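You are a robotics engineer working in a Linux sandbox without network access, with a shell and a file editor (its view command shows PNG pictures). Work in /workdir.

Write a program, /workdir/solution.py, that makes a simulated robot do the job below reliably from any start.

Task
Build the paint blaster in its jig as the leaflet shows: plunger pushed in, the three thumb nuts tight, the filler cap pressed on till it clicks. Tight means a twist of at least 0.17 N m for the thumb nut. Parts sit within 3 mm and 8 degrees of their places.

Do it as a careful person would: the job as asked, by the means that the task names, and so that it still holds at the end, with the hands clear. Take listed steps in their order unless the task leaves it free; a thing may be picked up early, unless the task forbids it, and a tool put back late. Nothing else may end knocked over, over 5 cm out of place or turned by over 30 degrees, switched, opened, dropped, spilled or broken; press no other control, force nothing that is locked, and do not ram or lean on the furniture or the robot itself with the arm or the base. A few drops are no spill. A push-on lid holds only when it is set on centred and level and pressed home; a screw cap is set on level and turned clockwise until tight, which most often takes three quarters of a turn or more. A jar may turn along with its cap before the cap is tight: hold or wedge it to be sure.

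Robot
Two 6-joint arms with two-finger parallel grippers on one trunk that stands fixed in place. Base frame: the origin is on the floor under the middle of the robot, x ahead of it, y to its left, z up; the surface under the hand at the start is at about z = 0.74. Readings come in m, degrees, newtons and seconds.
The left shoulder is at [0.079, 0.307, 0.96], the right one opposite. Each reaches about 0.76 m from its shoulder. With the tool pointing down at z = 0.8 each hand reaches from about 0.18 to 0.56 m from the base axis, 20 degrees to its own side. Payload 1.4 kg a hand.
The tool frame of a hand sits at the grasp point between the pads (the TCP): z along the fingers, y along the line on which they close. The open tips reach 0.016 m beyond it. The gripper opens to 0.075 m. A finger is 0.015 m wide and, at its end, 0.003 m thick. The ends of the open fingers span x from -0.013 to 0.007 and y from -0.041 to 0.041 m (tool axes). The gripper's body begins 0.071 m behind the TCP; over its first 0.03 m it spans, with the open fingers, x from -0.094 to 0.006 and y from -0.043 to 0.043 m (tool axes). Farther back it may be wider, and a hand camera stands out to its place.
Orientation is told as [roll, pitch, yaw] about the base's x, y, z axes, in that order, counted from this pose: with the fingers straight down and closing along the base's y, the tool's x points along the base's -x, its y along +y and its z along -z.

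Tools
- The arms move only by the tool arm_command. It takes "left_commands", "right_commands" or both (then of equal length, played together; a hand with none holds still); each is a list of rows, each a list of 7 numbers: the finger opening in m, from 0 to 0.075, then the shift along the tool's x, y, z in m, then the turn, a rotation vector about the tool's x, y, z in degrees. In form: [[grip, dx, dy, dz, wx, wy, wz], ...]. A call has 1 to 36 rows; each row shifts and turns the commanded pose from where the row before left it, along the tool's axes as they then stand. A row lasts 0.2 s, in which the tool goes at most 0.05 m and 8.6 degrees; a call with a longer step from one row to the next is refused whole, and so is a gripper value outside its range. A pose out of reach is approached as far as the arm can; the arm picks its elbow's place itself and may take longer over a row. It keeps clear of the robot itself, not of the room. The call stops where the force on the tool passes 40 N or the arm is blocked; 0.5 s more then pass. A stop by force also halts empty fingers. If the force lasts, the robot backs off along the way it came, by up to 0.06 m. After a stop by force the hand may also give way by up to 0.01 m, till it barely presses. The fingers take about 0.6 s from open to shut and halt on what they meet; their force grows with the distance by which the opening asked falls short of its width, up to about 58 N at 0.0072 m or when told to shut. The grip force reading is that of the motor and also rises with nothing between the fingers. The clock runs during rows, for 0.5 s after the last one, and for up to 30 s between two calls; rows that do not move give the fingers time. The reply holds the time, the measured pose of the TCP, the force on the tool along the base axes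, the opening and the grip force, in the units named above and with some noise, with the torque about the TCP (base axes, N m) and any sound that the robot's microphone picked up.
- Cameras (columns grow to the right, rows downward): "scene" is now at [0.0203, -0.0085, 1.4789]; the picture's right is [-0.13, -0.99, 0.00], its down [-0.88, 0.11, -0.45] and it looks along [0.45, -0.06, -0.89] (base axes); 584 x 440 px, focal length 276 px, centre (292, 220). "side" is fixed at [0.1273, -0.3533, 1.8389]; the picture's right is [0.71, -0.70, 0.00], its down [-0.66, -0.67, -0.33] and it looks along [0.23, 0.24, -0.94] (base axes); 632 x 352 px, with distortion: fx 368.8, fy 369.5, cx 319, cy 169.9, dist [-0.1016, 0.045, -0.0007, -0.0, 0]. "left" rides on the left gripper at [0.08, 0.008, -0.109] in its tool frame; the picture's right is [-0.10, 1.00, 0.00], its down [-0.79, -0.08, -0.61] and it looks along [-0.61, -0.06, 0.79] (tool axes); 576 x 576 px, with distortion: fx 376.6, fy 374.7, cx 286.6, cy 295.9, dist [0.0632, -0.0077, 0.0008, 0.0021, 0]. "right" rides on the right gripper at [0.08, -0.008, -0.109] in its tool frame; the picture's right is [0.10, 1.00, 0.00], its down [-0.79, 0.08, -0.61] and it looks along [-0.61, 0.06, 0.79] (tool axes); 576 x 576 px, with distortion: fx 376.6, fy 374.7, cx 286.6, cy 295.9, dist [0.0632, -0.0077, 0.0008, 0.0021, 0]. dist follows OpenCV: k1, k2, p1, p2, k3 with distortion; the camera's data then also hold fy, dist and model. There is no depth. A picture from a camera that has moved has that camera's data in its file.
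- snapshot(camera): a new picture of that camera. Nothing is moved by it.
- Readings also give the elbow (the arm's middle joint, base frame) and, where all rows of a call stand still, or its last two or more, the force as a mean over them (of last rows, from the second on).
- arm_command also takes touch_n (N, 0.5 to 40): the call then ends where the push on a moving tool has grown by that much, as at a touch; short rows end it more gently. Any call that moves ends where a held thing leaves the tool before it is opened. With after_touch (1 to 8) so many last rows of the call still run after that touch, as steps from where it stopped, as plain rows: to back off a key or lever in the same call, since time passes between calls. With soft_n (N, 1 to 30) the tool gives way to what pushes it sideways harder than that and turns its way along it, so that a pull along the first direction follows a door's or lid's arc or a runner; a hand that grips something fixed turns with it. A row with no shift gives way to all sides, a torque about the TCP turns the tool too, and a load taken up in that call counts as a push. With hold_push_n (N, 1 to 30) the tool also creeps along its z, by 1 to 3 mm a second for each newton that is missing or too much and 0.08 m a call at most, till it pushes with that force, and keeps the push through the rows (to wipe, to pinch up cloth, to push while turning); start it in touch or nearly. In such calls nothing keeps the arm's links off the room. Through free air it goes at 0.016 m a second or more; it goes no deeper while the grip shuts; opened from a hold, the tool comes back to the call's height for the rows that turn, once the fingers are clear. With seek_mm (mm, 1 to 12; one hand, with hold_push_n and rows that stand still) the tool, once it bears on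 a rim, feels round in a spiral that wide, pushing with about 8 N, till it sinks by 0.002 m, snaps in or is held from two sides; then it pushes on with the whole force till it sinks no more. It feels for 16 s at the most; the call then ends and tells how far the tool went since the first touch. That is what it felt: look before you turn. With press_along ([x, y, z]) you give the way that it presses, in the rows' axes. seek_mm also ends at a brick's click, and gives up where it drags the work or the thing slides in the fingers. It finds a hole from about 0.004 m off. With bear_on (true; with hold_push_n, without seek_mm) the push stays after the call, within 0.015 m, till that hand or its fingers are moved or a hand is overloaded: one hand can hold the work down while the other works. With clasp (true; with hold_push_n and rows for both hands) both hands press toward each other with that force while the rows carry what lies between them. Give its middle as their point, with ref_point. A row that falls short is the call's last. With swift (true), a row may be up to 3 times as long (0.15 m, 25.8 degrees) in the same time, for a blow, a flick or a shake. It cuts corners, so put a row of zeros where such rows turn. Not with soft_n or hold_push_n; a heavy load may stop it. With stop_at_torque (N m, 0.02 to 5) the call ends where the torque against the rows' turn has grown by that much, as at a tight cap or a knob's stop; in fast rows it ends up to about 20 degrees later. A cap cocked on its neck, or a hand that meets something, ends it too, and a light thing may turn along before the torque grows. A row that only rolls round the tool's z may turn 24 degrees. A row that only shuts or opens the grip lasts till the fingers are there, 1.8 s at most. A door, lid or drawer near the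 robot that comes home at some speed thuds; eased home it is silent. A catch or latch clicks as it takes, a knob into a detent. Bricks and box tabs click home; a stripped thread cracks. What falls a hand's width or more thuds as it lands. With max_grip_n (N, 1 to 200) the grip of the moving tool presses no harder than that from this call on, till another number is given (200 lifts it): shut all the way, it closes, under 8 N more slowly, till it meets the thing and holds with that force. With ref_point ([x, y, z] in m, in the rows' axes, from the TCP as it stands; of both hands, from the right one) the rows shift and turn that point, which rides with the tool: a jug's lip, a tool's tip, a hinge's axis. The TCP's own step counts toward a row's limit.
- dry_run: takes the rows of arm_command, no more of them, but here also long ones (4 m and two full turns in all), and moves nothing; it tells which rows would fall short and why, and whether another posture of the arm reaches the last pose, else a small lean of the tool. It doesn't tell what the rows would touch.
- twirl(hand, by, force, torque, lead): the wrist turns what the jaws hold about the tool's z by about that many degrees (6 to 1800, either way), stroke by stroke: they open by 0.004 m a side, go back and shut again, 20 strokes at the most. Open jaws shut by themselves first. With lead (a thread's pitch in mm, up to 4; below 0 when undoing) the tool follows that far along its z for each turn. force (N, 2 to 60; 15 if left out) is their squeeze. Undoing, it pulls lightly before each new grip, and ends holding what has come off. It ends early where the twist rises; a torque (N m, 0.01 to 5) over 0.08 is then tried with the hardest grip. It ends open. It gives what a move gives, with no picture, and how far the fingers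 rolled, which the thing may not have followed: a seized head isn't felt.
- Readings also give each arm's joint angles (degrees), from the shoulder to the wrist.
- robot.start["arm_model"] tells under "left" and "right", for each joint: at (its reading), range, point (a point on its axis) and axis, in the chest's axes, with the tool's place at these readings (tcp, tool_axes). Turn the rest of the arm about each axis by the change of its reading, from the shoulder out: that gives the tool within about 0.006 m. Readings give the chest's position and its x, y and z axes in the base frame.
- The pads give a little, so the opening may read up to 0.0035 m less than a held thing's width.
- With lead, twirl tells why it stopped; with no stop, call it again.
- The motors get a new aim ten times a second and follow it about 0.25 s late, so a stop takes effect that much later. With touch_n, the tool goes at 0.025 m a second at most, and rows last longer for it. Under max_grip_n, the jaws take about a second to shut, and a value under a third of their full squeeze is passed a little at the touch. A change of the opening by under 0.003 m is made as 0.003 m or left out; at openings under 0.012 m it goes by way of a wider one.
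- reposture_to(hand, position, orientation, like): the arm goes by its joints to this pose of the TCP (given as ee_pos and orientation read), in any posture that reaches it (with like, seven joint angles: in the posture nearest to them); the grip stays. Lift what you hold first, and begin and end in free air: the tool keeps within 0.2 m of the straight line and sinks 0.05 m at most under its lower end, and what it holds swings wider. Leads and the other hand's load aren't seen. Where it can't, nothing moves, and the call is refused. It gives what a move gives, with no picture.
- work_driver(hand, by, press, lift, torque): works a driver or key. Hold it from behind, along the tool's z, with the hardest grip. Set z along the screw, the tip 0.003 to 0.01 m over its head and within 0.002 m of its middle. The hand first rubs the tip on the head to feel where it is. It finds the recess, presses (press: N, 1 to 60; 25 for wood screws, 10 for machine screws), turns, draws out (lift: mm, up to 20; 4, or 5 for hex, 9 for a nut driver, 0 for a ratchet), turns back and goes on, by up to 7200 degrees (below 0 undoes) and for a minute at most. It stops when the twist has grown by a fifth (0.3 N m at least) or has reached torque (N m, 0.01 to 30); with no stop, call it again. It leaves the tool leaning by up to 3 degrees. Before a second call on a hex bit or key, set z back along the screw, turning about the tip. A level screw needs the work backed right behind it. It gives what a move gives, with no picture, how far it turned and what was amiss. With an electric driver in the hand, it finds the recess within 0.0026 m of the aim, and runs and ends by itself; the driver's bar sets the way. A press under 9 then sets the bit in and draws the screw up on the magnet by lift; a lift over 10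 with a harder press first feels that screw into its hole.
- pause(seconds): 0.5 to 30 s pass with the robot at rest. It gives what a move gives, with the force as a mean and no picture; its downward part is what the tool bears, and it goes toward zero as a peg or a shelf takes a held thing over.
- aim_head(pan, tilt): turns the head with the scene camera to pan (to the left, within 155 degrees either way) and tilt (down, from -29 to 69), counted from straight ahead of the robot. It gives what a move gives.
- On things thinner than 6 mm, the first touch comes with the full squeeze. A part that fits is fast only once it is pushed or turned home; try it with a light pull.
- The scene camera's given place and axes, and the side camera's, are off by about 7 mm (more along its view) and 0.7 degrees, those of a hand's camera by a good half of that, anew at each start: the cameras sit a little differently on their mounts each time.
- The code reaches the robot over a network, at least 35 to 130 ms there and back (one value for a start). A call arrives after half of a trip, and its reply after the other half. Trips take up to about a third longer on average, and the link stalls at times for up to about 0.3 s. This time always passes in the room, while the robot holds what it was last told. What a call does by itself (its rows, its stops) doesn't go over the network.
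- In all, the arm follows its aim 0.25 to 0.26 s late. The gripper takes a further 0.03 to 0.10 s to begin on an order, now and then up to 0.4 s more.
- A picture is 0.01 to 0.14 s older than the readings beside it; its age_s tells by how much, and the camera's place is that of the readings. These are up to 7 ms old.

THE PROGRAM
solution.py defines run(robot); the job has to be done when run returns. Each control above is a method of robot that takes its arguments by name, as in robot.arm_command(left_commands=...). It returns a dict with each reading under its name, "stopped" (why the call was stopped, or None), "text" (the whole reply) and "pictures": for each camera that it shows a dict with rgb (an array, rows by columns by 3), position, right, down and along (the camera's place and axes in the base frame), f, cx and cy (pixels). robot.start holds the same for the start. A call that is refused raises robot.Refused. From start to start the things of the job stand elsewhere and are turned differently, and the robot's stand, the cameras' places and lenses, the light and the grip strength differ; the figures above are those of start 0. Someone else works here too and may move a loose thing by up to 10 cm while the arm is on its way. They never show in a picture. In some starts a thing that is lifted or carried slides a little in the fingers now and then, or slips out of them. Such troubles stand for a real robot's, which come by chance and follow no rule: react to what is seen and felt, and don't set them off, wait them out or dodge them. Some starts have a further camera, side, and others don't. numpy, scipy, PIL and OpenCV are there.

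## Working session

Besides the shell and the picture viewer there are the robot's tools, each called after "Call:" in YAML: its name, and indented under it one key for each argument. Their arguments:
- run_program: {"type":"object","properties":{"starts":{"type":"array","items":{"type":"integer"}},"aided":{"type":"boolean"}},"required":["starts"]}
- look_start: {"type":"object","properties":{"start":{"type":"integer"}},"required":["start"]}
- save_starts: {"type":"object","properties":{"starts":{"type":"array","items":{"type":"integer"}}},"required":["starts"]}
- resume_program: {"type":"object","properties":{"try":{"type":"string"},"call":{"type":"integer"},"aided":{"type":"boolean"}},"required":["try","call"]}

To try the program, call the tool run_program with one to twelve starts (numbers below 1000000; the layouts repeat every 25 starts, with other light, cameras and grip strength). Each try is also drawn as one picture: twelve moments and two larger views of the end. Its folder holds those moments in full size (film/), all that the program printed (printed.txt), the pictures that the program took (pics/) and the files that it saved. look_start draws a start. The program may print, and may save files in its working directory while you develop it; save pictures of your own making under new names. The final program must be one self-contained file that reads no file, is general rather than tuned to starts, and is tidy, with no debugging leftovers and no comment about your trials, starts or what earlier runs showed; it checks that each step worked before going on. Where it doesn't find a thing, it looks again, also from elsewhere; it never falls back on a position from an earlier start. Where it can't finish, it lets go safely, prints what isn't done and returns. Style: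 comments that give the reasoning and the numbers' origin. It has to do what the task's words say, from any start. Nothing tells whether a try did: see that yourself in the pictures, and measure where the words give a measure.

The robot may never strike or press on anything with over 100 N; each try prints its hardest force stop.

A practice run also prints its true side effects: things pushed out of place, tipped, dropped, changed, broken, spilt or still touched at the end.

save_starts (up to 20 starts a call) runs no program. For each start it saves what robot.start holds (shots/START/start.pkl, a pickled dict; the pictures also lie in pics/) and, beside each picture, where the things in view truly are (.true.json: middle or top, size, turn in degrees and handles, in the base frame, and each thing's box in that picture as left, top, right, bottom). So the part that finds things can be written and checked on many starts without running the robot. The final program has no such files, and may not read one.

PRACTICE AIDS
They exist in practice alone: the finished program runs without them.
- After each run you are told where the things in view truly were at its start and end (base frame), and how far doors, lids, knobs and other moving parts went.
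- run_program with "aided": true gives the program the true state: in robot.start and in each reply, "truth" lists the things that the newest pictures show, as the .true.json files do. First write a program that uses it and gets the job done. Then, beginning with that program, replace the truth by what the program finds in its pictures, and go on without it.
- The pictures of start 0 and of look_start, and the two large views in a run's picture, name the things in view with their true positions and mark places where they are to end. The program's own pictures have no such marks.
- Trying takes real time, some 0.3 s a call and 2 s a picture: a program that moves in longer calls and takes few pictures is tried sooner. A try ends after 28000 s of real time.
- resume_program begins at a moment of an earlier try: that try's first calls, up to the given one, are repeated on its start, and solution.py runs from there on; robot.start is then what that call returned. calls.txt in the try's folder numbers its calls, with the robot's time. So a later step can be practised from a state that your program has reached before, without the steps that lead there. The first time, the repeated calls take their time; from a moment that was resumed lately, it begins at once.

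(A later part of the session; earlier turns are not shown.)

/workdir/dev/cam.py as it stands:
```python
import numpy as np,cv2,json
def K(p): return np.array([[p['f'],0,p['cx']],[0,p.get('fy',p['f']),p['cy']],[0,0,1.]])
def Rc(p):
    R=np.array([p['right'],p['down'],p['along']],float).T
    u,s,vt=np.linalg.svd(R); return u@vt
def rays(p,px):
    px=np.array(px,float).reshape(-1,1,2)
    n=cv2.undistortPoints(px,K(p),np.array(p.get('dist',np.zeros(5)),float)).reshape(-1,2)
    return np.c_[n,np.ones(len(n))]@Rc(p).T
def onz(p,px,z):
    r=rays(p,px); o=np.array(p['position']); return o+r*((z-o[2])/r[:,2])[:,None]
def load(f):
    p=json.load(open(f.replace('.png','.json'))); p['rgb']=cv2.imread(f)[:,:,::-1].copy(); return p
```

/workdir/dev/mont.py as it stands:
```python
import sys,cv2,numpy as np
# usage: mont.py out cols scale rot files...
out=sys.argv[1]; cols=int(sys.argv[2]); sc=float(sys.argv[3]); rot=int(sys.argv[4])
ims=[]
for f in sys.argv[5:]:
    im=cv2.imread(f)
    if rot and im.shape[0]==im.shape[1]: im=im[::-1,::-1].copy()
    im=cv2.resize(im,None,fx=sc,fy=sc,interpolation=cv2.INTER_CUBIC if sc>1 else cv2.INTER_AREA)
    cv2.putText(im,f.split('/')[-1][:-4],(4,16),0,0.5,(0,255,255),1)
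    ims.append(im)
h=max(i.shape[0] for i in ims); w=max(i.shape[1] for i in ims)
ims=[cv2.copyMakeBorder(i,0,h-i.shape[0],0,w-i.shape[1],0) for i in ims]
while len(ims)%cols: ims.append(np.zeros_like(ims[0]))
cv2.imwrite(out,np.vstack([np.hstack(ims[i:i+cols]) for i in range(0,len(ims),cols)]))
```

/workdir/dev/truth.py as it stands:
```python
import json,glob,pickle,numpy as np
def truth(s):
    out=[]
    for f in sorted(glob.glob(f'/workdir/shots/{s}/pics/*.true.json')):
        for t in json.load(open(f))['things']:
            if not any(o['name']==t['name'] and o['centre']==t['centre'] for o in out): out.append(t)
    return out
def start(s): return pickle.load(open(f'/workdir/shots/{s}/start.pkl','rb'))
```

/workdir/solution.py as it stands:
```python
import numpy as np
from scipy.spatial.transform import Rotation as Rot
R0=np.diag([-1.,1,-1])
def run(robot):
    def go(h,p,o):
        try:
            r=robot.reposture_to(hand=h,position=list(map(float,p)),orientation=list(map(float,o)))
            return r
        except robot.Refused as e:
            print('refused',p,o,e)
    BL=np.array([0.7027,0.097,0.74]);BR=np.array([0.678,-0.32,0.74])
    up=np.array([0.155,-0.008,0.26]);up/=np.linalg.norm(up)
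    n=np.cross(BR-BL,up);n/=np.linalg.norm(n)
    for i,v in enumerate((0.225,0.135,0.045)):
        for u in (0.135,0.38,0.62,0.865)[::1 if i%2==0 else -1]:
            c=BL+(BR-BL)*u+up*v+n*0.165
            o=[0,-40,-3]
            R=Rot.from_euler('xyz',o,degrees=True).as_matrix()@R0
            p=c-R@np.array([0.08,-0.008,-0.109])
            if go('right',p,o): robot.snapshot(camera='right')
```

```bash
cd /workdir; cat > dev/kin.py <<'E'
import numpy as np
from scipy.spatial.transform import Rotation as Rot
R0=np.diag([-1.,1,-1])
def rpy(o): return Rot.from_euler('xyz',o,degrees=True).as_matrix()@R0
def to_rpy(R): return Rot.from_matrix(R@R0).as_euler('xyz',degrees=True)
def rv(v):
    t=np.linalg.norm(v)
    if t<1e-12: return np.eye(3)
    k=np.asarray(v)/t; K=np.array([[0,-k[2],k[1]],[k[2],0,-k[0]],[-k[1],k[0],0]])
    return np.eye(3)+np.sin(t)*K+(1-np.cos(t))*K@K
def logR(R): return Rot.from_matrix(R).as_rotvec()
class Kin:
    def __init__(s,m,chest=(0,0,0.96)):
        I=[0,1,3,4,5,6]
        s.q0=np.radians(np.array(m['at'])[I]); s.lim=np.radians(np.array(m['range'])[I])
        s.p=np.array(m['point'])[I]+chest; s.a=np.array(m['axis'])[I]; s.a/=np.linalg.norm(s.a,axis=1)[:,None]
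        s.t=np.array(m['tcp'])+chest; u,_,v=np.linalg.svd(np.array(m['tool_axes']).T); s.R=u@v
    def fk(s,q,jac=False):
        R=np.eye(3);t=np.zeros(3);P=[];A=[]
        for i in range(6):
            P.append(R@s.p[i]+t);A.append(R@s.a[i])
            Ri=rv(s.a[i]*(q[i]-s.q0[i])); t=t+R@(s.p[i]-Ri@s.p[i]); R=R@Ri
        p=R@s.t+t;Rt=R@s.R
        if not jac: return p,Rt
        P=np.array(P);A=np.array(A)
        return p,Rt,np.vstack([np.cross(A,p-P).T,A.T]),P
    def ik(s,p,R,q=None):
        q=s.q0.copy() if q is None else q.copy()
        for it in range(80):
            p1,R1,J,_=s.fk(q,True); e=np.r_[p-p1,0.2*logR(R@R1.T)]
            if np.linalg.norm(e)<2e-4: return q
            J[3:]*=0.2
            d=J.T@np.linalg.solve(J@J.T+1e-4*np.eye(6),e); d*=min(1,0.4/np.abs(d).max())
            q=np.clip(q+d,s.lim[:,0],s.lim[:,1])
        return None
E
cd dev; python3 -c "
from kin import *;from truth import *
np.set_printoptions(precision=4,suppress=True,linewidth=150)
for st in (0,1,2):
  for h in ('left','right'):
    k=Kin(start(st)['arm_model'][h])
    p,R,J,P=k.fk(np.radians([0,0,90,90,90,0]),True)
    print(st,h,p,to_rpy(R)); 
    if st==0: print(P,J[3:].T)
k=Kin(start(0)['arm_model']['right'])
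for q,t in (([10.9, 16.5,  84.8, 13.8, 99.5, 5.0],[0.5991, -0.2199, 1.0829]),([42.1, 45.2,  74.1, 60.8, 90.1, 41.7],[0.3502, 0.0012, 0.8383])):
    print(k.fk(np.radians(q))[0]-t)
BL=np.array([0.7027,0.097,0.74]);BR=np.array([0.678,-0.32,0.74])
up=np.array([0.155,-0.008,0.26]);up/=np.linalg.norm(up)
n=np.cross(BR-BL,up);n/=np.linalg.norm(n)
for v in (0.225,0.135,0.045):
  for u in (0.135,0.38,0.62,0.865):
    for pit in (-50,-60,-70):
      for d in (0.15,0.17,0.19,0.21,0.24,0.27):
        yaw=np.degrees(np.arctan2((BL+(BR-BL)*u)[1]+0.3,0.7))
        R=rpy([0,pit,yaw]); a=np.radians(-pit+38-24); dirn=rv([0,0,np.radians(yaw)])@np.array([np.sin(a),0,-np.cos(a)])
        c=BL+(BR-BL)*u+up*v-dirn*d
        p=c-R@np.array([0.08,-0.008,-0.109])
        if k.ik(p,R) is not None: print(v,u,pit,d,p,round((p+R[:,2]*0.016-BL)@n,3),c[2].round(3)); break
"

```

```text
0 left [0.281  0.3    1.0437] [ 0.001  -0.0104  0.0003]
[[0.06   0.3    0.9191]
 [0.08   0.2999 0.96  ]
 [0.08   0.3    1.224 ]
 [0.325  0.3    1.284 ]
 [0.3644 0.3    1.21  ]
 [0.325  0.3    1.1747]] [[ 0.      0.     -1.    ]
 [ 0.0001  1.      0.    ]
 [ 0.0001  1.      0.    ]
 [ 0.0001  1.     -0.    ]
 [ 1.     -0.0001  0.0002]
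 [-0.0001 -0.      1.    ]]
0 right [ 0.281  -0.3     1.0437] [-0.004   0.0113 -0.001 ]
[[ 0.06   -0.3     0.9191]
 [ 0.08   -0.3     0.96  ]
 [ 0.08   -0.3     1.224 ]
 [ 0.325  -0.3     1.284 ]
 [ 0.3645 -0.3001  1.2099]
 [ 0.325  -0.3     1.1747]] [[ 0.      0.      1.    ]
 [ 0.      1.      0.    ]
 [ 0.      1.      0.    ]
 [ 0.      1.      0.    ]
 [-1.      0.      0.0001]
 [-0.0002 -0.0001 -1.    ]]
1 left [0.281  0.3    1.0437] [-0.0016 -0.0046  0.0057]
1 right [ 0.281  -0.3     1.0437] [0.0037 0.0005 0.0021]
2 left [0.281  0.3    1.0436] [-0.0043 -0.0012 -0.0008]
2 right [ 0.281  -0.2999  1.0437] [ 0.0045  0.0041 -0.0031]
[ 0.0001 -0.0004  0.    ]
[-0.0002 -0.0001 -0.0002]
0.225 0.135 -70 0.24 [ 0.7131 -0.0057  0.9962] 0.103 0.958
0.225 0.38 -60 0.27 [ 0.6875 -0.1002  1.0224] 0.133 1.008
0.225 0.38 -70 0.21 [ 0.7311 -0.0853  0.993 ] 0.081 0.955
0.225 0.62 -60 0.24 [ 0.7065 -0.1783  1.0141] 0.108 0.999
0.225 0.62 -70 0.17 [ 0.7625 -0.1673  0.9889] 0.048 0.951
0.225 0.865 -60 0.21 [ 0.7287 -0.2652  1.0059] 0.08 0.991
0.225 0.865 -70 0.15 [ 0.7767 -0.2627  0.9868] 0.029 0.949
0.135 0.135 -60 0.24 [0.6784 0.0022 0.9369] 0.102 0.922
0.135 0.135 -70 0.19 [0.7118 0.0184 0.9137] 0.063 0.876
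0.135 0.38 -50 0.27 [ 0.6578 -0.0922  0.9655] 0.129 0.974
0.135 0.38 -60 0.19 [ 0.7142 -0.073   0.9231] 0.06 0.908
0.135 0.38 -70 0.15 [ 0.7415 -0.0637  0.9095] 0.031 0.872
0.135 0.62 -50 0.21 [ 0.7021 -0.1677  0.9392] 0.074 0.948
0.135 0.62 -60 0.15 [ 0.7453 -0.1592  0.912 ] 0.023 0.897
0.135 0.62 -70 0.15 [ 0.7359 -0.161   0.9095] 0.03 0.872
0.135 0.865 -50 0.19 [ 0.7142 -0.2611  0.9304] 0.054 0.939
0.135 0.865 -60 0.15 [ 0.7402 -0.2598  0.912 ] 0.022 0.897
0.135 0.865 -70 0.15 [ 0.7307 -0.2603  0.9095] 0.029 0.872
0.045 0.135 -50 0.24 [0.6463 0.0114 0.8751] 0.099 0.884
0.045 0.135 -60 0.17 [0.6928 0.034  0.8403] 0.042 0.825
0.045 0.135 -70 0.15 [0.7015 0.0382 0.8322] 0.031 0.794
0.045 0.38 -50 0.17 [ 0.6969 -0.0608  0.8444] 0.035 0.853
0.045 0.38 -60 0.15 [ 0.7045 -0.0582  0.8348] 0.024 0.82
0.045 0.38 -70 0.15 [ 0.6954 -0.0613  0.8322] 0.031 0.794
0.045 0.62 -50 0.15 [ 0.709  -0.1549  0.8356] 0.015 0.844
0.045 0.62 -60 0.15 [ 0.6993 -0.1568  0.8348] 0.023 0.82
0.045 0.62 -70 0.15 [ 0.6898 -0.1586  0.8322] 0.03 0.794
0.045 0.865 -50 0.15 [ 0.7041 -0.2569  0.8356] 0.014 0.844
0.045 0.865 -60 0.15 [ 0.6942 -0.2574  0.8348] 0.022 0.82
0.045 0.865 -70 0.15 [ 0.6846 -0.2579  0.8322] 0.029 0.794
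```

```bash
cd /workdir; cat dev/kin.py > solution.py; cat >> solution.py <<'E'
def run(robot):
    k=Kin(robot.start['arm_model']['right'])
    def go(h,p,o):
        try:
            return robot.reposture_to(hand=h,position=list(map(float,p)),orientation=list(map(float,o)))
        except robot.Refused as e:
            print('refused',p,o,e)
    BL=np.array([0.7027,0.097,0.74]);BR=np.array([0.678,-0.32,0.74])
    up=np.array([0.155,-0.008,0.26]);up/=np.linalg.norm(up)
    go('right',[0.6,-0.1,1.05],[0,-65,0])
    for i,v in enumerate((0.225,0.135,0.045)):
      for u in (0.135,0.38,0.62,0.865)[::1 if i%2==0 else -1]:
        pit=(-70,-65,-55)[i]
        for d in (0.18,0.195,0.21,0.225,0.24,0.27):
            yaw=np.degrees(np.arctan2((BL+(BR-BL)*u)[1]+0.3,0.7))
            R=rpy([0,pit,yaw]); a=np.radians(-pit+38-22); dirn=rv([0,0,np.radians(yaw)])@np.array([np.sin(a),0,-np.cos(a)])
            c=BL+(BR-BL)*u+up*v-dirn*d
            p=c-R@np.array([0.08,-0.008,-0.109])
            if k.ik(p,R) is not None and go('right',p,[0,pit,yaw]):
                robot.snapshot(camera='right'); break
E
```

```text
(no output)
```

Call:
run_program:
  starts: [0]
  aided: true

```text
start 0: the program ran to its end; ended at 14 s after 25 calls; force stops 0; side effects: none; picture: runs/006_start0/film.png
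truly, at the start (base frame, m): pump cylinder middle [0.588, -0.409, 0.754], turned 24.0 degrees; blaster plunger middle [0.611, 0.346, 0.754], turned -15.0 degrees; valve block middle [0.475, -0.384, 0.753], turned 169.0 degrees; blaster barrel middle [0.414, -0.397, 0.748], turned -111.0 degrees; nozzle middle [0.401, -0.601, 0.749], turned -147.0 degrees; blaster trigger middle [0.618, -0.057, 0.746], turned 73.0 degrees; trigger spring middle [0.623, -0.001, 0.746], turned -49.0 degrees; air chamber middle [0.616, -0.149, 0.753], turned -68.0 degrees; blaster tank middle [0.515, 0.153, 0.761], turned -11.0 degrees; blaster cover middle [0.347, 0.196, 0.754], turned -93.0 degrees; filler cap middle [0.288, -0.17, 0.746], turned -65.0 degrees; thumb nut middle [0.342, -0.365, 0.745], turned 109.0 degrees; thumb nut middle [0.28, -0.013, 0.745], turned -135.0 degrees; thumb nut middle [0.246, -0.43, 0.745], turned -69.0 degrees; studded blaster shell middle [0.425, -0.084, 0.771], turned -90.0 degrees; plunger rest middle [0.566, 0.318, 0.745], turned -113.0 degrees
truly, at the end (base frame, m): pump cylinder middle [0.588, -0.409, 0.754], turned 24.0 degrees; blaster plunger middle [0.611, 0.346, 0.754], turned -15.0 degrees; valve block middle [0.475, -0.384, 0.753], turned 169.0 degrees; blaster barrel middle [0.414, -0.397, 0.748], turned -111.0 degrees; nozzle middle [0.401, -0.601, 0.749], turned -147.0 degrees; blaster trigger middle [0.618, -0.057, 0.746], turned 73.0 degrees; trigger spring middle [0.623, -0.001, 0.746], turned -49.0 degrees; air chamber middle [0.616, -0.149, 0.753], turned -68.0 degrees; blaster tank middle [0.515, 0.153, 0.761], turned -11.0 degrees; blaster cover middle [0.347, 0.196, 0.754], turned -93.0 degrees; filler cap middle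 [0.288, -0.17, 0.746], turned -65.0 degrees; thumb nut middle [0.342, -0.365, 0.745], turned 109.0 degrees; thumb nut middle [0.28, -0.013, 0.745], turned -135.0 degrees; thumb nut middle [0.246, -0.43, 0.745], turned -69.0 degrees; blaster leaflet middle [0.778, -0.115, 0.873], turned -92.0 degrees; studded blaster shell middle [0.425, -0.084, 0.771], turned -90.0 degrees
```

```bash
cd /workdir/dev; python3 -c "
from cam import *
import glob
fs=sorted(glob.glob('../runs/006_start0/pics/*right.png'))[1:]
BL=np.array([0.7027,0.097,0.74]);BR=np.array([0.678,-0.32,0.74])
up=np.array([0.155,-0.008,0.26]);up/=np.linalg.norm(up);ex=(BR-BL)/np.linalg.norm(BR-BL)
T={};k=0
for i,v in enumerate((0.225,0.135,0.045)):
  for j in range(4)[::1 if i%2==0 else -1]:
    u=(0.135,0.38,0.62,0.865)[j]; p=load(fs[k]);k+=1
    a,b=np.meshgrid(np.linspace(-0.06,0.06,800),np.linspace(0.05,-0.05,667))
    P=BL+(BR-BL)*u+up*(v-0.005)+a[...,None]*ex+b[...,None]*up
    X=(P.reshape(-1,3)-p['position'])@Rc(p)
    px=cv2.projectPoints(X,np.zeros(3),np.zeros(3),K(p),np.array(p['dist']))[0].reshape(667,800,2).astype(np.float32)
    T[i,j]=cv2.remap(p['rgb'][:,:,::-1],px[...,0],px[...,1],cv2.INTER_CUBIC)
for i in range(3): cv2.imwrite(f'../tmp/leaf{i}.png',np.vstack([np.hstack([T[i,0],T[i,1]]),np.hstack([T[i,2],T[i,3]])]))
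"
```

```text
(no output)
```

View /workdir/tmp/leaf0.png

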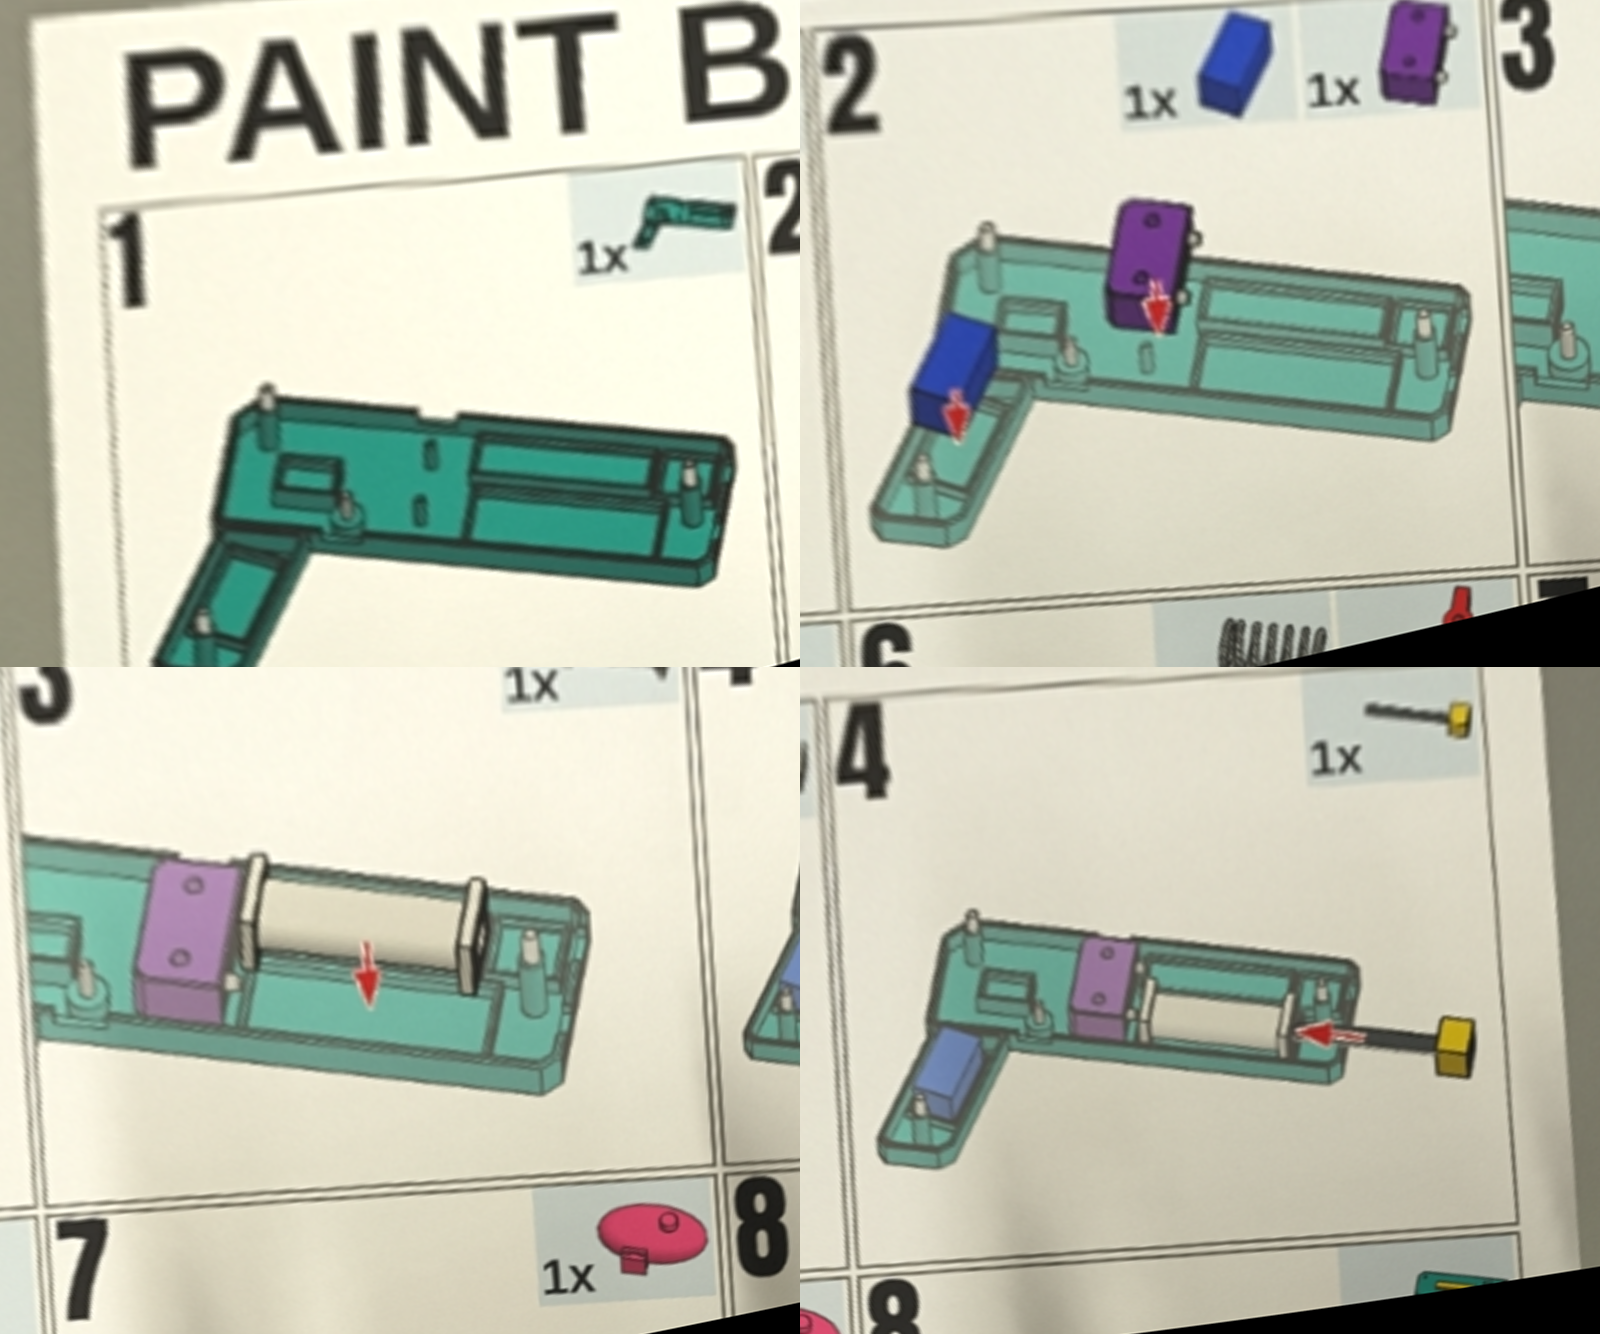

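View /workdir/tmp/leaf1.png

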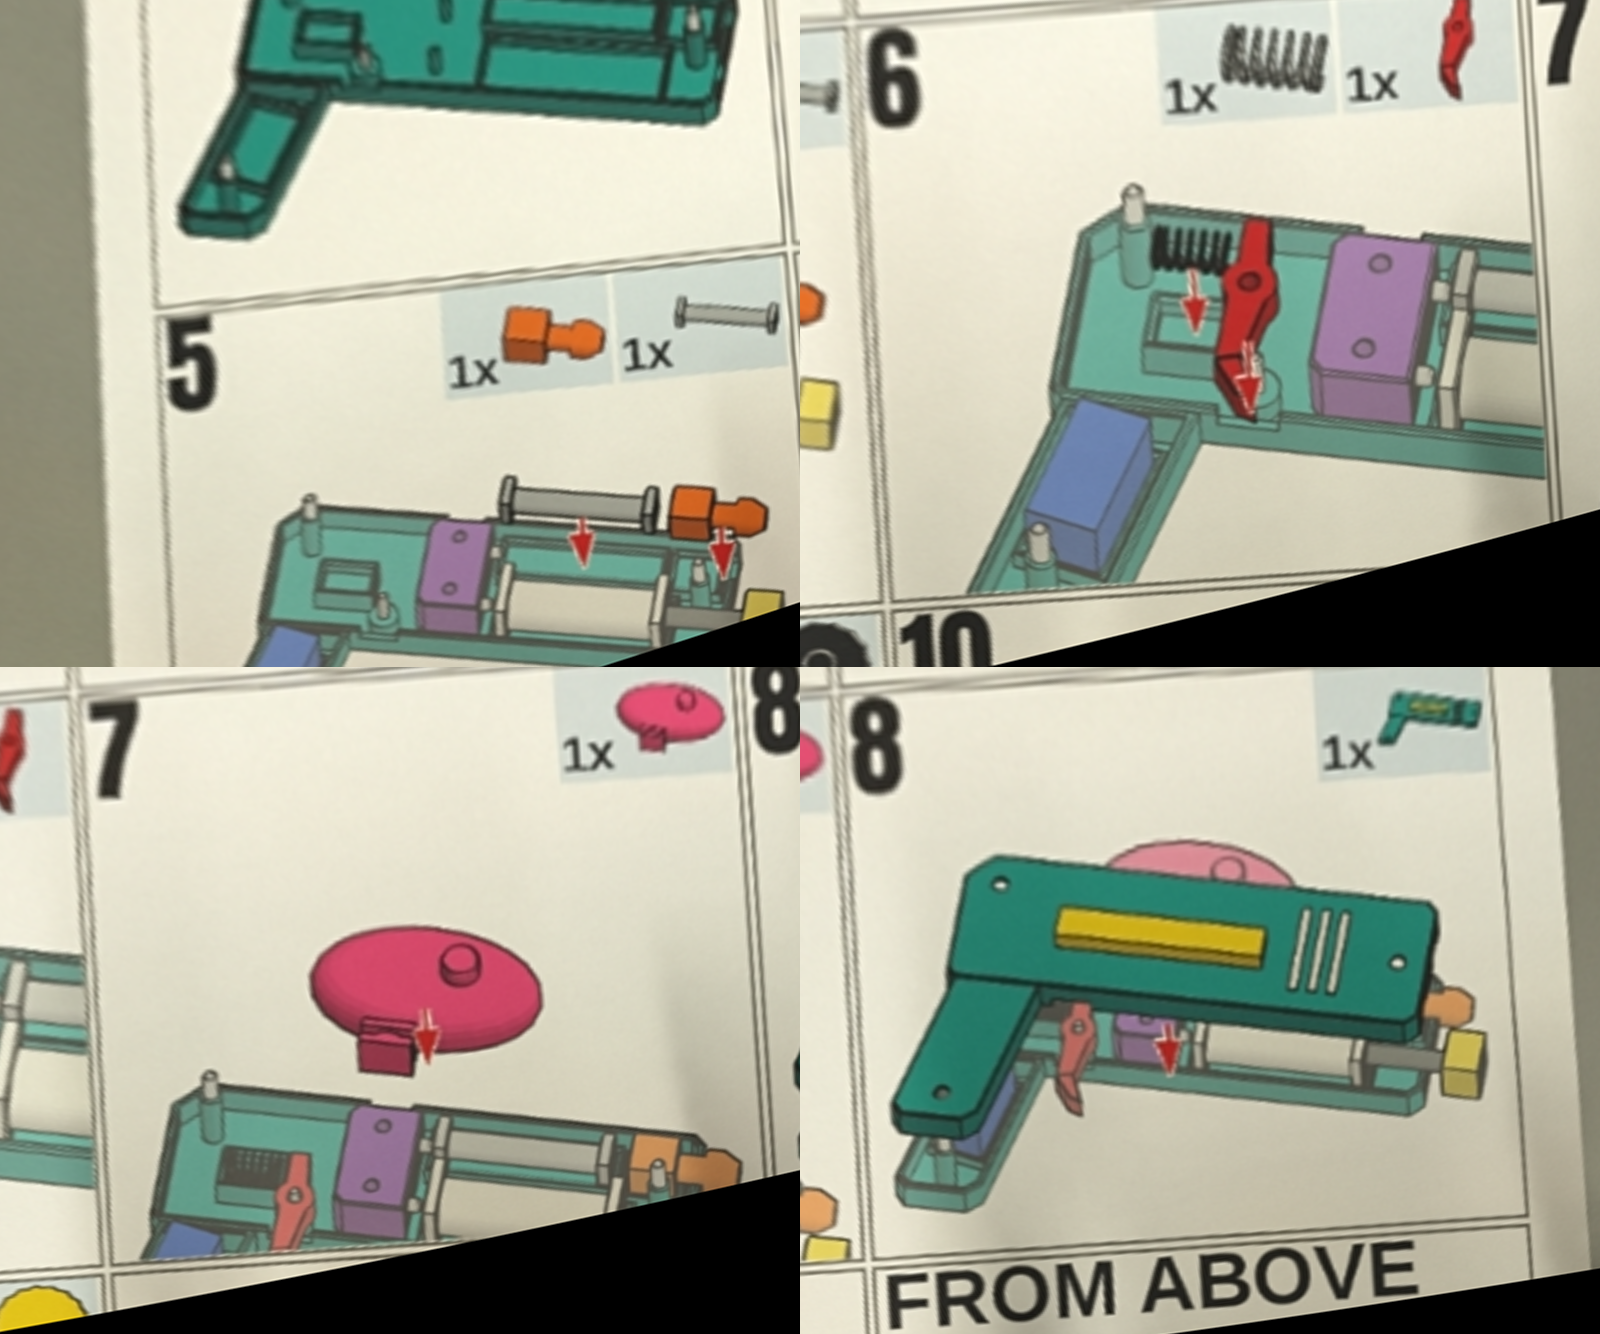

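View /workdir/tmp/leaf2.png

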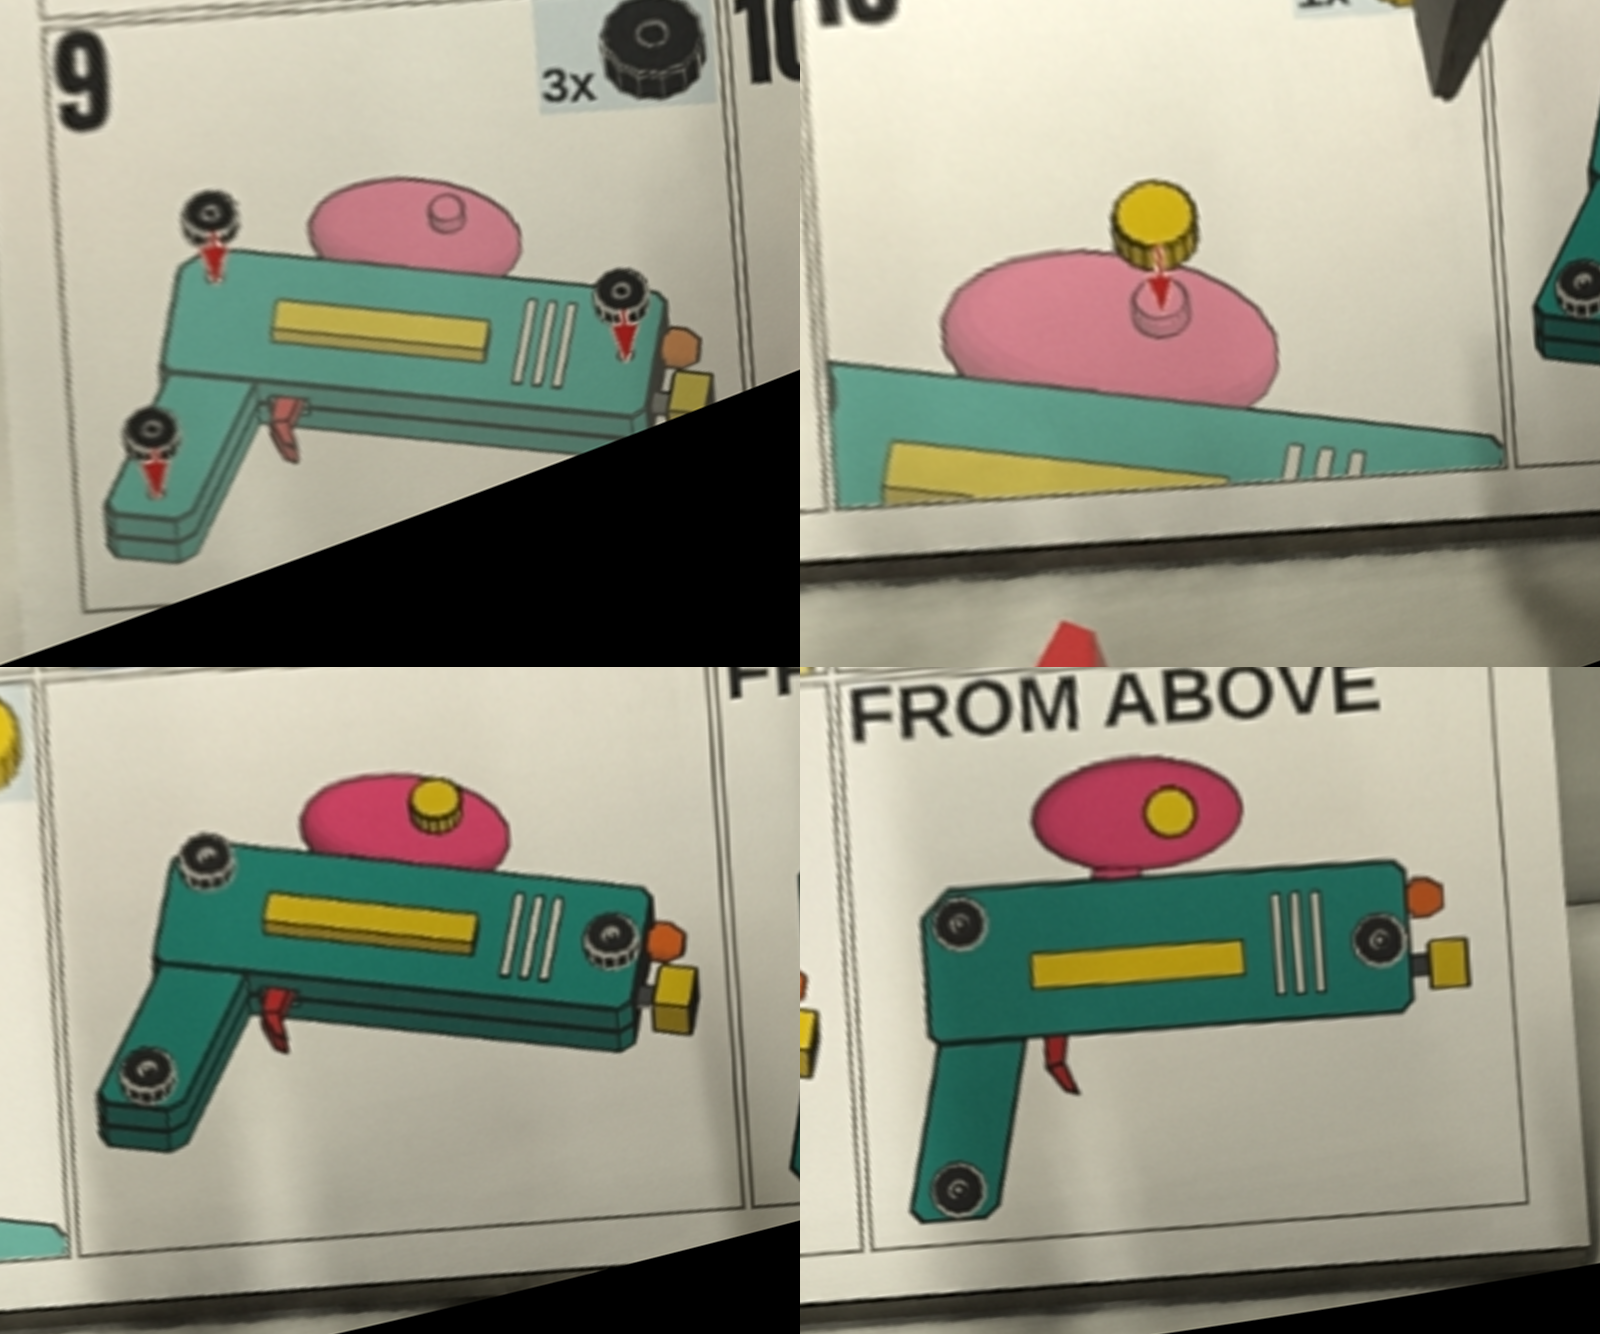

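```bash
cd /workdir
cat > dev/exp_base.py <<'E'
import pickle
class Log:
    def __init__(s,robot): s.r=robot; s.start=robot.start; s.L=[]; s.last=dict(robot.start); s.Refused=robot.Refused
    def __getattr__(s,n):
        f=getattr(s.r,n)
        def g(**k):
            r=f(**k); s.last.update({a:b for a,b in r.items() if a not in('pictures',)})
            s.L.append((n,k,{a:b for a,b in s.last.items() if a!='pictures'},r.get('pictures'))); return r
        return g
    def save(s): pickle.dump((s.start,s.L),open('log.pkl','wb'))
def go(robot,h,p,R):
    try: return robot.reposture_to(hand=h,position=list(map(float,p)),orientation=list(map(float,to_rpy(R))))
    except robot.Refused as e: print('refused',h,np.round(p,3),to_rpy(R).round(),e)
def view(robot,k,h,c,d,pit,yaw,roll=0,off=15,lat=0):
    R=rpy([roll,pit,yaw]); a=np.radians(37.6-off); dirn=R@np.array([-np.sin(a),np.radians(lat),np.cos(a)]); dirn/=np.linalg.norm(dirn)
    p=np.array(c)-dirn*d-R@np.array([0.08,0.008 if h=='left' else -0.008,-0.109])
    if p[2]<0.80 or k[h].ik(p,R) is None: print('skip',h,c,d,pit,yaw,p.round(3)); return
    if go(robot,h,p,R): return robot.snapshot(camera=h)
E
cat dev/kin.py dev/exp_base.py > solution.py; cat >> solution.py <<'E'
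def run(robot):
    robot=Log(robot)
    k={h:Kin(robot.start['arm_model'][h]) for h in ('left','right')}
    h='right'
    go(robot,h,[0.40,-0.2,0.88],rpy([0,0,0]))
    def cmd(rows,**kw):
        r=robot.arm_command(right_commands=rows,**kw)
        print(rows[0],len(rows),(np.array(r['right_ee_pos'])*1000-[400,-200,880]).round(1),r['right_orientation'],r['right_force'],r['time_s'],r['stopped'])
    for i in range(2): cmd([[0.075,0,0,0,0,0,0]])
    for ax in (1,2,3):
        for sg in (1,-1):
            for i in range(6):
                row=[0.075,0,0,0,0,0,0]; row[ax]=0.001*sg; cmd([row])
    for sg in (1,-1,1,-1): cmd([[0.075,0.01*sg,0.01*sg,0.01*sg,0,0,0]]*2)
    for sg in (1,1,1,-1,-1,-1): cmd([[0.075,0,0,0,0,0,sg*0.5]])
    C=[0.435,-0.08,0.755]
    for d,pit,yaw in ((0.27,0,0),(0.27,15,0),(0.27,-20,10),(0.27,0,60),(0.27,0,-60),(0.27,0,110),(0.27,0,-90),(0.25,20,30),(0.25,20,-30)):
        view(robot,k,h,C,d,pit,yaw)
    for c in ([0.465,-0.16,0.755],[0.465,-0.09,0.755],[0.465,-0.02,0.755],[0.39,0.0,0.755]):
        for pit,yaw in ((10,0),(0,80),(0,-70)):
            view(robot,k,h,c,0.20,pit,yaw,off=12)
    go(robot,h,[0.3,-0.4,0.95],rpy([0,0,0]))
    h='left'
    for d,pit,yaw in ((0.27,0,0),(0.27,-20,-10),(0.27,0,-60),(0.27,0,40),(0.27,0,-120)):
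        view(robot,k,h,C,d,pit,yaw)
    robot.save()
E
```

```text
(no output)
```

Call:
run_program:
  starts: [0]
  aided: true

```text
start 0: the program ran to its end; ended at 67 s after 84 calls; force stops 0; side effects: none; picture: runs/007_start0/film.png
truly, at the start (base frame, m): pump cylinder middle [0.588, -0.409, 0.754], turned 24.0 degrees; blaster plunger middle [0.611, 0.346, 0.754], turned -15.0 degrees; valve block middle [0.475, -0.384, 0.753], turned 169.0 degrees; blaster barrel middle [0.414, -0.397, 0.748], turned -111.0 degrees; nozzle middle [0.401, -0.601, 0.749], turned -147.0 degrees; blaster trigger middle [0.618, -0.057, 0.746], turned 73.0 degrees; trigger spring middle [0.623, -0.001, 0.746], turned -49.0 degrees; air chamber middle [0.616, -0.149, 0.753], turned -68.0 degrees; blaster tank middle [0.515, 0.153, 0.761], turned -11.0 degrees; blaster cover middle [0.347, 0.196, 0.754], turned -93.0 degrees; filler cap middle [0.288, -0.17, 0.746], turned -65.0 degrees; thumb nut middle [0.342, -0.365, 0.745], turned 109.0 degrees; thumb nut middle [0.28, -0.013, 0.745], turned -135.0 degrees; thumb nut middle [0.246, -0.43, 0.745], turned -69.0 degrees; studded blaster shell middle [0.425, -0.084, 0.771], turned -90.0 degrees; plunger rest middle [0.566, 0.318, 0.745], turned -113.0 degrees
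truly, at the end (base frame, m): pump cylinder middle [0.588, -0.409, 0.754], turned 24.0 degrees; blaster plunger middle [0.611, 0.346, 0.754], turned -15.0 degrees; valve block middle [0.475, -0.384, 0.753], turned 169.0 degrees; blaster barrel middle [0.414, -0.397, 0.748], turned -111.0 degrees; nozzle middle [0.401, -0.601, 0.749], turned -147.0 degrees; blaster trigger middle [0.618, -0.057, 0.746], turned 73.0 degrees; trigger spring middle [0.623, -0.001, 0.746], turned -49.0 degrees; air chamber middle [0.616, -0.149, 0.753], turned -68.0 degrees; blaster tank middle [0.515, 0.153, 0.761], turned -11.0 degrees; blaster cover middle [0.347, 0.196, 0.754], turned -93.0 degrees; filler cap middle [0.288, -0.17, 0.746], turned -65.0 degrees; thumb nut middle [0.342, -0.365, 0.745], turned 109.0 degrees; thumb nut middle [0.28, -0.013, 0.745], turned -135.0 degrees; thumb nut middle [0.246, -0.43, 0.745], turned -69.0 degrees; studded blaster shell middle [0.425, -0.084, 0.771], turned -90.0 degrees; blaster leaflet middle [0.778, -0.115, 0.873], turned -92.0 degrees
 0.6] 22.7 None
[0.075, 0, 0, 0.001, 0, 0, 0] 1 [-0.4  1.4 -1.5] [0.3, 0.1, 0.0] [-0.5, -0.9, -0.2] 23.4 None
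[0.075, 0, 0, 0.001, 0, 0, 0] 1 [-0.4  2.4 -1.2] [0.4, 0.0, 0.2] [2.9, 1.3, -0.1] 24.2 None
[0.075, 0, 0, 0.001, 0, 0, 0] 1 [ 0.   1.2 -2.3] [0.3, 0.0, 0.0] [-0.3, -0.1, 0.6] 25.0 None
[0.075, 0, 0, 0.001, 0, 0, 0] 1 [-0.4  1.3 -3.2] [0.3, 0.0, 0.0] [-0.2, 0.6, 1.1] 25.8 None
[0.075, 0, 0, -0.001, 0, 0, 0] 1 [-0.5  1.5 -3.1] [0.3, 0.0, 0.0] [0.3, 0.1, -0.1] 26.6 None
[0.075, 0, 0, -0.001, 0, 0, 0] 1 [-0.5  1.  -3.1] [0.3, 0.1, 0.0] [-2.3, -0.5, 0.0] 27.3 None
[0.075, 0, 0, -0.001, 0, 0, 0] 1 [-0.4  1.3 -3.1] [0.3, 0.0, 0.0] [-1.3, -0.5, -0.4] 28.1 None
[0.075, 0, 0, -0.001, 0, 0, 0] 1 [-0.1  1.1 -2.4] [0.3, 0.0, 0.0] [-1.3, -0.3, -0.6] 28.9 None
[0.075, 0, 0, -0.001, 0, 0, 0] 1 [-0.2  0.7 -1. ] [0.3, 0.1, 0.0] [0.1, 1.2, -0.2] 29.6 None
[0.075, 0, 0, -0.001, 0, 0, 0] 1 [-0.1  1.2 -0.3] [0.3, 0.1, 0.0] [2.1, 1.2, 0.2] 30.4 None
[0.075, 0.01, 0.01, 0.01, 0, 0, 0] 2 [-20.3  19.6 -22.5] [0.2, 0.7, 0.1] [3.5, -0.1, -0.7] 31.4 None
[0.075, -0.01, -0.01, -0.01, 0, 0, 0] 2 [-0.9  1.7  0.9] [0.4, -0.1, -0.1] [-3.2, -1.0, -1.8] 32.4 None
[0.075, 0.01, 0.01, 0.01, 0, 0, 0] 2 [-20.4  20.  -21.6] [0.2, 0.6, 0.2] [3.8, 0.6, -0.2] 33.3 None
[0.075, -0.01, -0.01, -0.01, 0, 0, 0] 2 [-0.3  1.6  2.2] [0.4, -0.3, -0.1] [-2.0, -0.7, -0.7] 34.3 None
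[0.075, 0, 0, 0, 0, 0, 0.5] 1 [-0.3  1.3  2.1] [0.3, -0.4, -0.4] [1.1, 0.2, 1.3] 35.1 None
[0.075, 0, 0, 0, 0, 0, 0.5] 1 [-1.2  0.8  1.7] [0.1, 0.1, -0.6] [-2.6, 0.2, -0.6] 35.8 None
[0.075, 0, 0, 0, 0, 0, 0.5] 1 [-0.8 -0.1  1.7] [0.0, 0.0, -1.0] [2.9, 0.9, 0.1] 36.6 None
[0.075, 0, 0, 0, 0, 0, -0.5] 1 [-0.6  0.5  1.5] [0.2, 0.0, -1.0] [1.3, 0.0, 0.7] 37.4 None
[0.075, 0, 0, 0, 0, 0, -0.5] 1 [-0.5  0.1  1.3] [0.1, 0.0, -0.7] [-0.3, 0.1, 1.0] 38.1 None
[0.075, 0, 0, 0, 0, 0, -0.5] 1 [-0.8  0.7  1.4] [0.1, 0.0, -0.4] [-0.8, 0.3, -0.7] 38.9 None
skip right [0.435, -0.08, 0.755] 0.27 15 0 [ 0.448 -0.072  0.897]
skip right [0.435, -0.08, 0.755] 0.25 20 30 [ 0.454 -0.06   0.875]
skip right [0.435, -0.08, 0.755] 0.25 20 -30 [ 0.462 -0.086  0.875]
skip right [0.465, -0.09, 0.755] 0.2 10 0 [ 0.471 -0.082  0.826]
skip right [0.465, -0.02, 0.755] 0.2 10 0 [ 0.471 -0.012  0.826]
skip left [0.435, -0.08, 0.755] 0.27 0 0 [ 0.411 -0.088  0.895]
skip left [0.435, -0.08, 0.755] 0.27 0 -60 [ 0.416 -0.063  0.895]
skip left [0.435, -0.08, 0.755] 0.27 0 40 [ 0.422 -0.101  0.895]
skip left [0.435, -0.08, 0.755] 0.27 0 -120 [ 0.44  -0.055  0.895]
```

```bash
cd /workdir; R=runs/007_start0; ls $R; head -28 $R/printed.txt; python3 dev/mont.py tmp/a.png 4 0.75 1 $(ls $R/pics/*right.png | tail -n +2 | head -16)
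```

```text
calls.txt
film
film.png
log.pkl
pics
printed.txt
solution.py
[0.075, 0, 0, 0, 0, 0, 0] 1 [-1.9 -1.2 -1.4] [0.2, 0.7, 0.1] [-0.6, -0.3, -1.0] 1.9 None
[0.075, 0, 0, 0, 0, 0, 0] 1 [-1.9 -1.2 -1.4] [0.2, 0.7, 0.1] [-0.2, -0.5, -0.8] 2.7 None
[0.075, 0.001, 0, 0, 0, 0, 0] 1 [-1.5 -1.  -1.4] [0.2, 0.6, 0.1] [2.0, 0.6, -0.6] 3.4 None
[0.075, 0.001, 0, 0, 0, 0, 0] 1 [-1.7 -0.8 -1.6] [0.2, 0.6, 0.1] [1.2, -0.1, -0.6] 4.2 None
[0.075, 0.001, 0, 0, 0, 0, 0] 1 [-3.8 -0.7 -1.8] [0.2, 0.6, 0.1] [3.6, 0.9, -0.3] 5.0 None
[0.075, 0.001, 0, 0, 0, 0, 0] 1 [-4.1 -0.3 -1.9] [0.2, 0.7, 0.1] [2.0, -0.5, -0.7] 5.7 None
[0.075, 0.001, 0, 0, 0, 0, 0] 1 [-5.8 -0.4 -1.4] [0.2, 0.6, 0.1] [1.4, -0.4, 0.6] 6.5 None
[0.075, 0.001, 0, 0, 0, 0, 0] 1 [-6.2 -0.5 -1.7] [0.2, 0.6, 0.1] [4.1, 1.4, -0.3] 7.3 None
[0.075, -0.001, 0, 0, 0, 0, 0] 1 [-6.2 -0.2 -1.8] [0.2, 0.6, 0.2] [0.3, -0.8, -0.2] 8.1 None
[0.075, -0.001, 0, 0, 0, 0, 0] 1 [-5.8  0.1 -1.5] [0.2, 0.5, 0.1] [-0.5, 0.9, -0.3] 8.8 None
[0.075, -0.001, 0, 0, 0, 0, 0] 1 [-5.3  0.2 -1.4] [0.2, 0.5, 0.1] [-0.9, -0.9, -0.3] 9.6 None
[0.075, -0.001, 0, 0, 0, 0, 0] 1 [-3.1  0.5  0.4] [0.3, 0.1, 0.1] [-0.6, -0.1, -0.7] 10.4 None
[0.075, -0.001, 0, 0, 0, 0, 0] 1 [-1.9  0.2  0.9] [0.3, 0.1, 0.1] [-3.4, -1.3, -1.4] 11.1 None
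[0.075, -0.001, 0, 0, 0, 0, 0] 1 [-1.1  0.5  0.6] [0.4, 0.0, 0.1] [-3.3, -1.3, 0.9] 11.9 None
[0.075, 0, 0.001, 0, 0, 0, 0] 1 [-0.1  0.9  0.9] [0.4, -0.1, 0.1] [-2.6, -1.9, -0.8] 12.7 None
[0.075, 0, 0.001, 0, 0, 0, 0] 1 [-0.1  1.4  1. ] [0.4, -0.1, 0.1] [-1.3, -0.4, 0.1] 13.4 None
[0.075, 0, 0.001, 0, 0, 0, 0] 1 [-0.5  2.6  0.6] [0.4, 0.0, 0.1] [-1.9, -0.4, 0.1] 14.2 None
[0.075, 0, 0.001, 0, 0, 0, 0] 1 [-0.6  2.5  0.8] [0.4, 0.0, 0.1] [-0.2, -1.2, -0.1] 15.0 None
[0.075, 0, 0.001, 0, 0, 0, 0] 1 [-0.8  4.   0.7] [0.4, 0.0, 0.2] [-1.3, -1.0, -0.5] 15.8 None
[0.075, 0, 0.001, 0, 0, 0, 0] 1 [-1.   4.8  1.2] [0.4, 0.0, 0.2] [-0.3, 0.0, -0.5] 16.5 None
[0.075, 0, -0.001, 0, 0, 0, 0] 1 [0.  4.4 1.1] [0.4, 0.0, 0.0] [-3.1, -0.5, -0.7] 17.3 None
[0.075, 0, -0.001, 0, 0, 0, 0] 1 [0.3 4.8 1. ] [0.4, -0.1, 0.0] [-2.3, -1.0, -0.3] 18.1 None
[0.075, 0, -0.001, 0, 0, 0, 0] 1 [0.4 4.4 1. ] [0.4, -0.1, 0.0] [-0.2, 0.4, -0.3] 18.8 None
[0.075, 0, -0.001, 0, 0, 0, 0] 1 [0.5 4.1 1.2] [0.4, -0.1, -0.1] [-0.5, -1.0, -0.3] 19.6 None
[0.075, 0, -0.001, 0, 0, 0, 0] 1 [0.8 3.4 0.9] [0.4, -0.1, -0.1] [-0.8, 0.2, 0.1] 20.4 None
[0.075, 0, -0.001, 0, 0, 0, 0] 1 [0.9 2.5 1.1] [0.4, -0.1, -0.1] [-0.2, 0.0, 0.1] 21.1 None
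[0.075, 0, 0, 0.001, 0, 0, 0] 1 [1.1 1.8 1. ] [0.4, -0.1, -0.1] [0.7, -0.1, 1.1] 21.9 None
[0.075, 0, 0, 0.001, 0, 0, 0] 1 [0.7 1.9 0.1] [0.4, -0.1, 0.0] [0.8, -0.3, 0.6] 22.7 None
```

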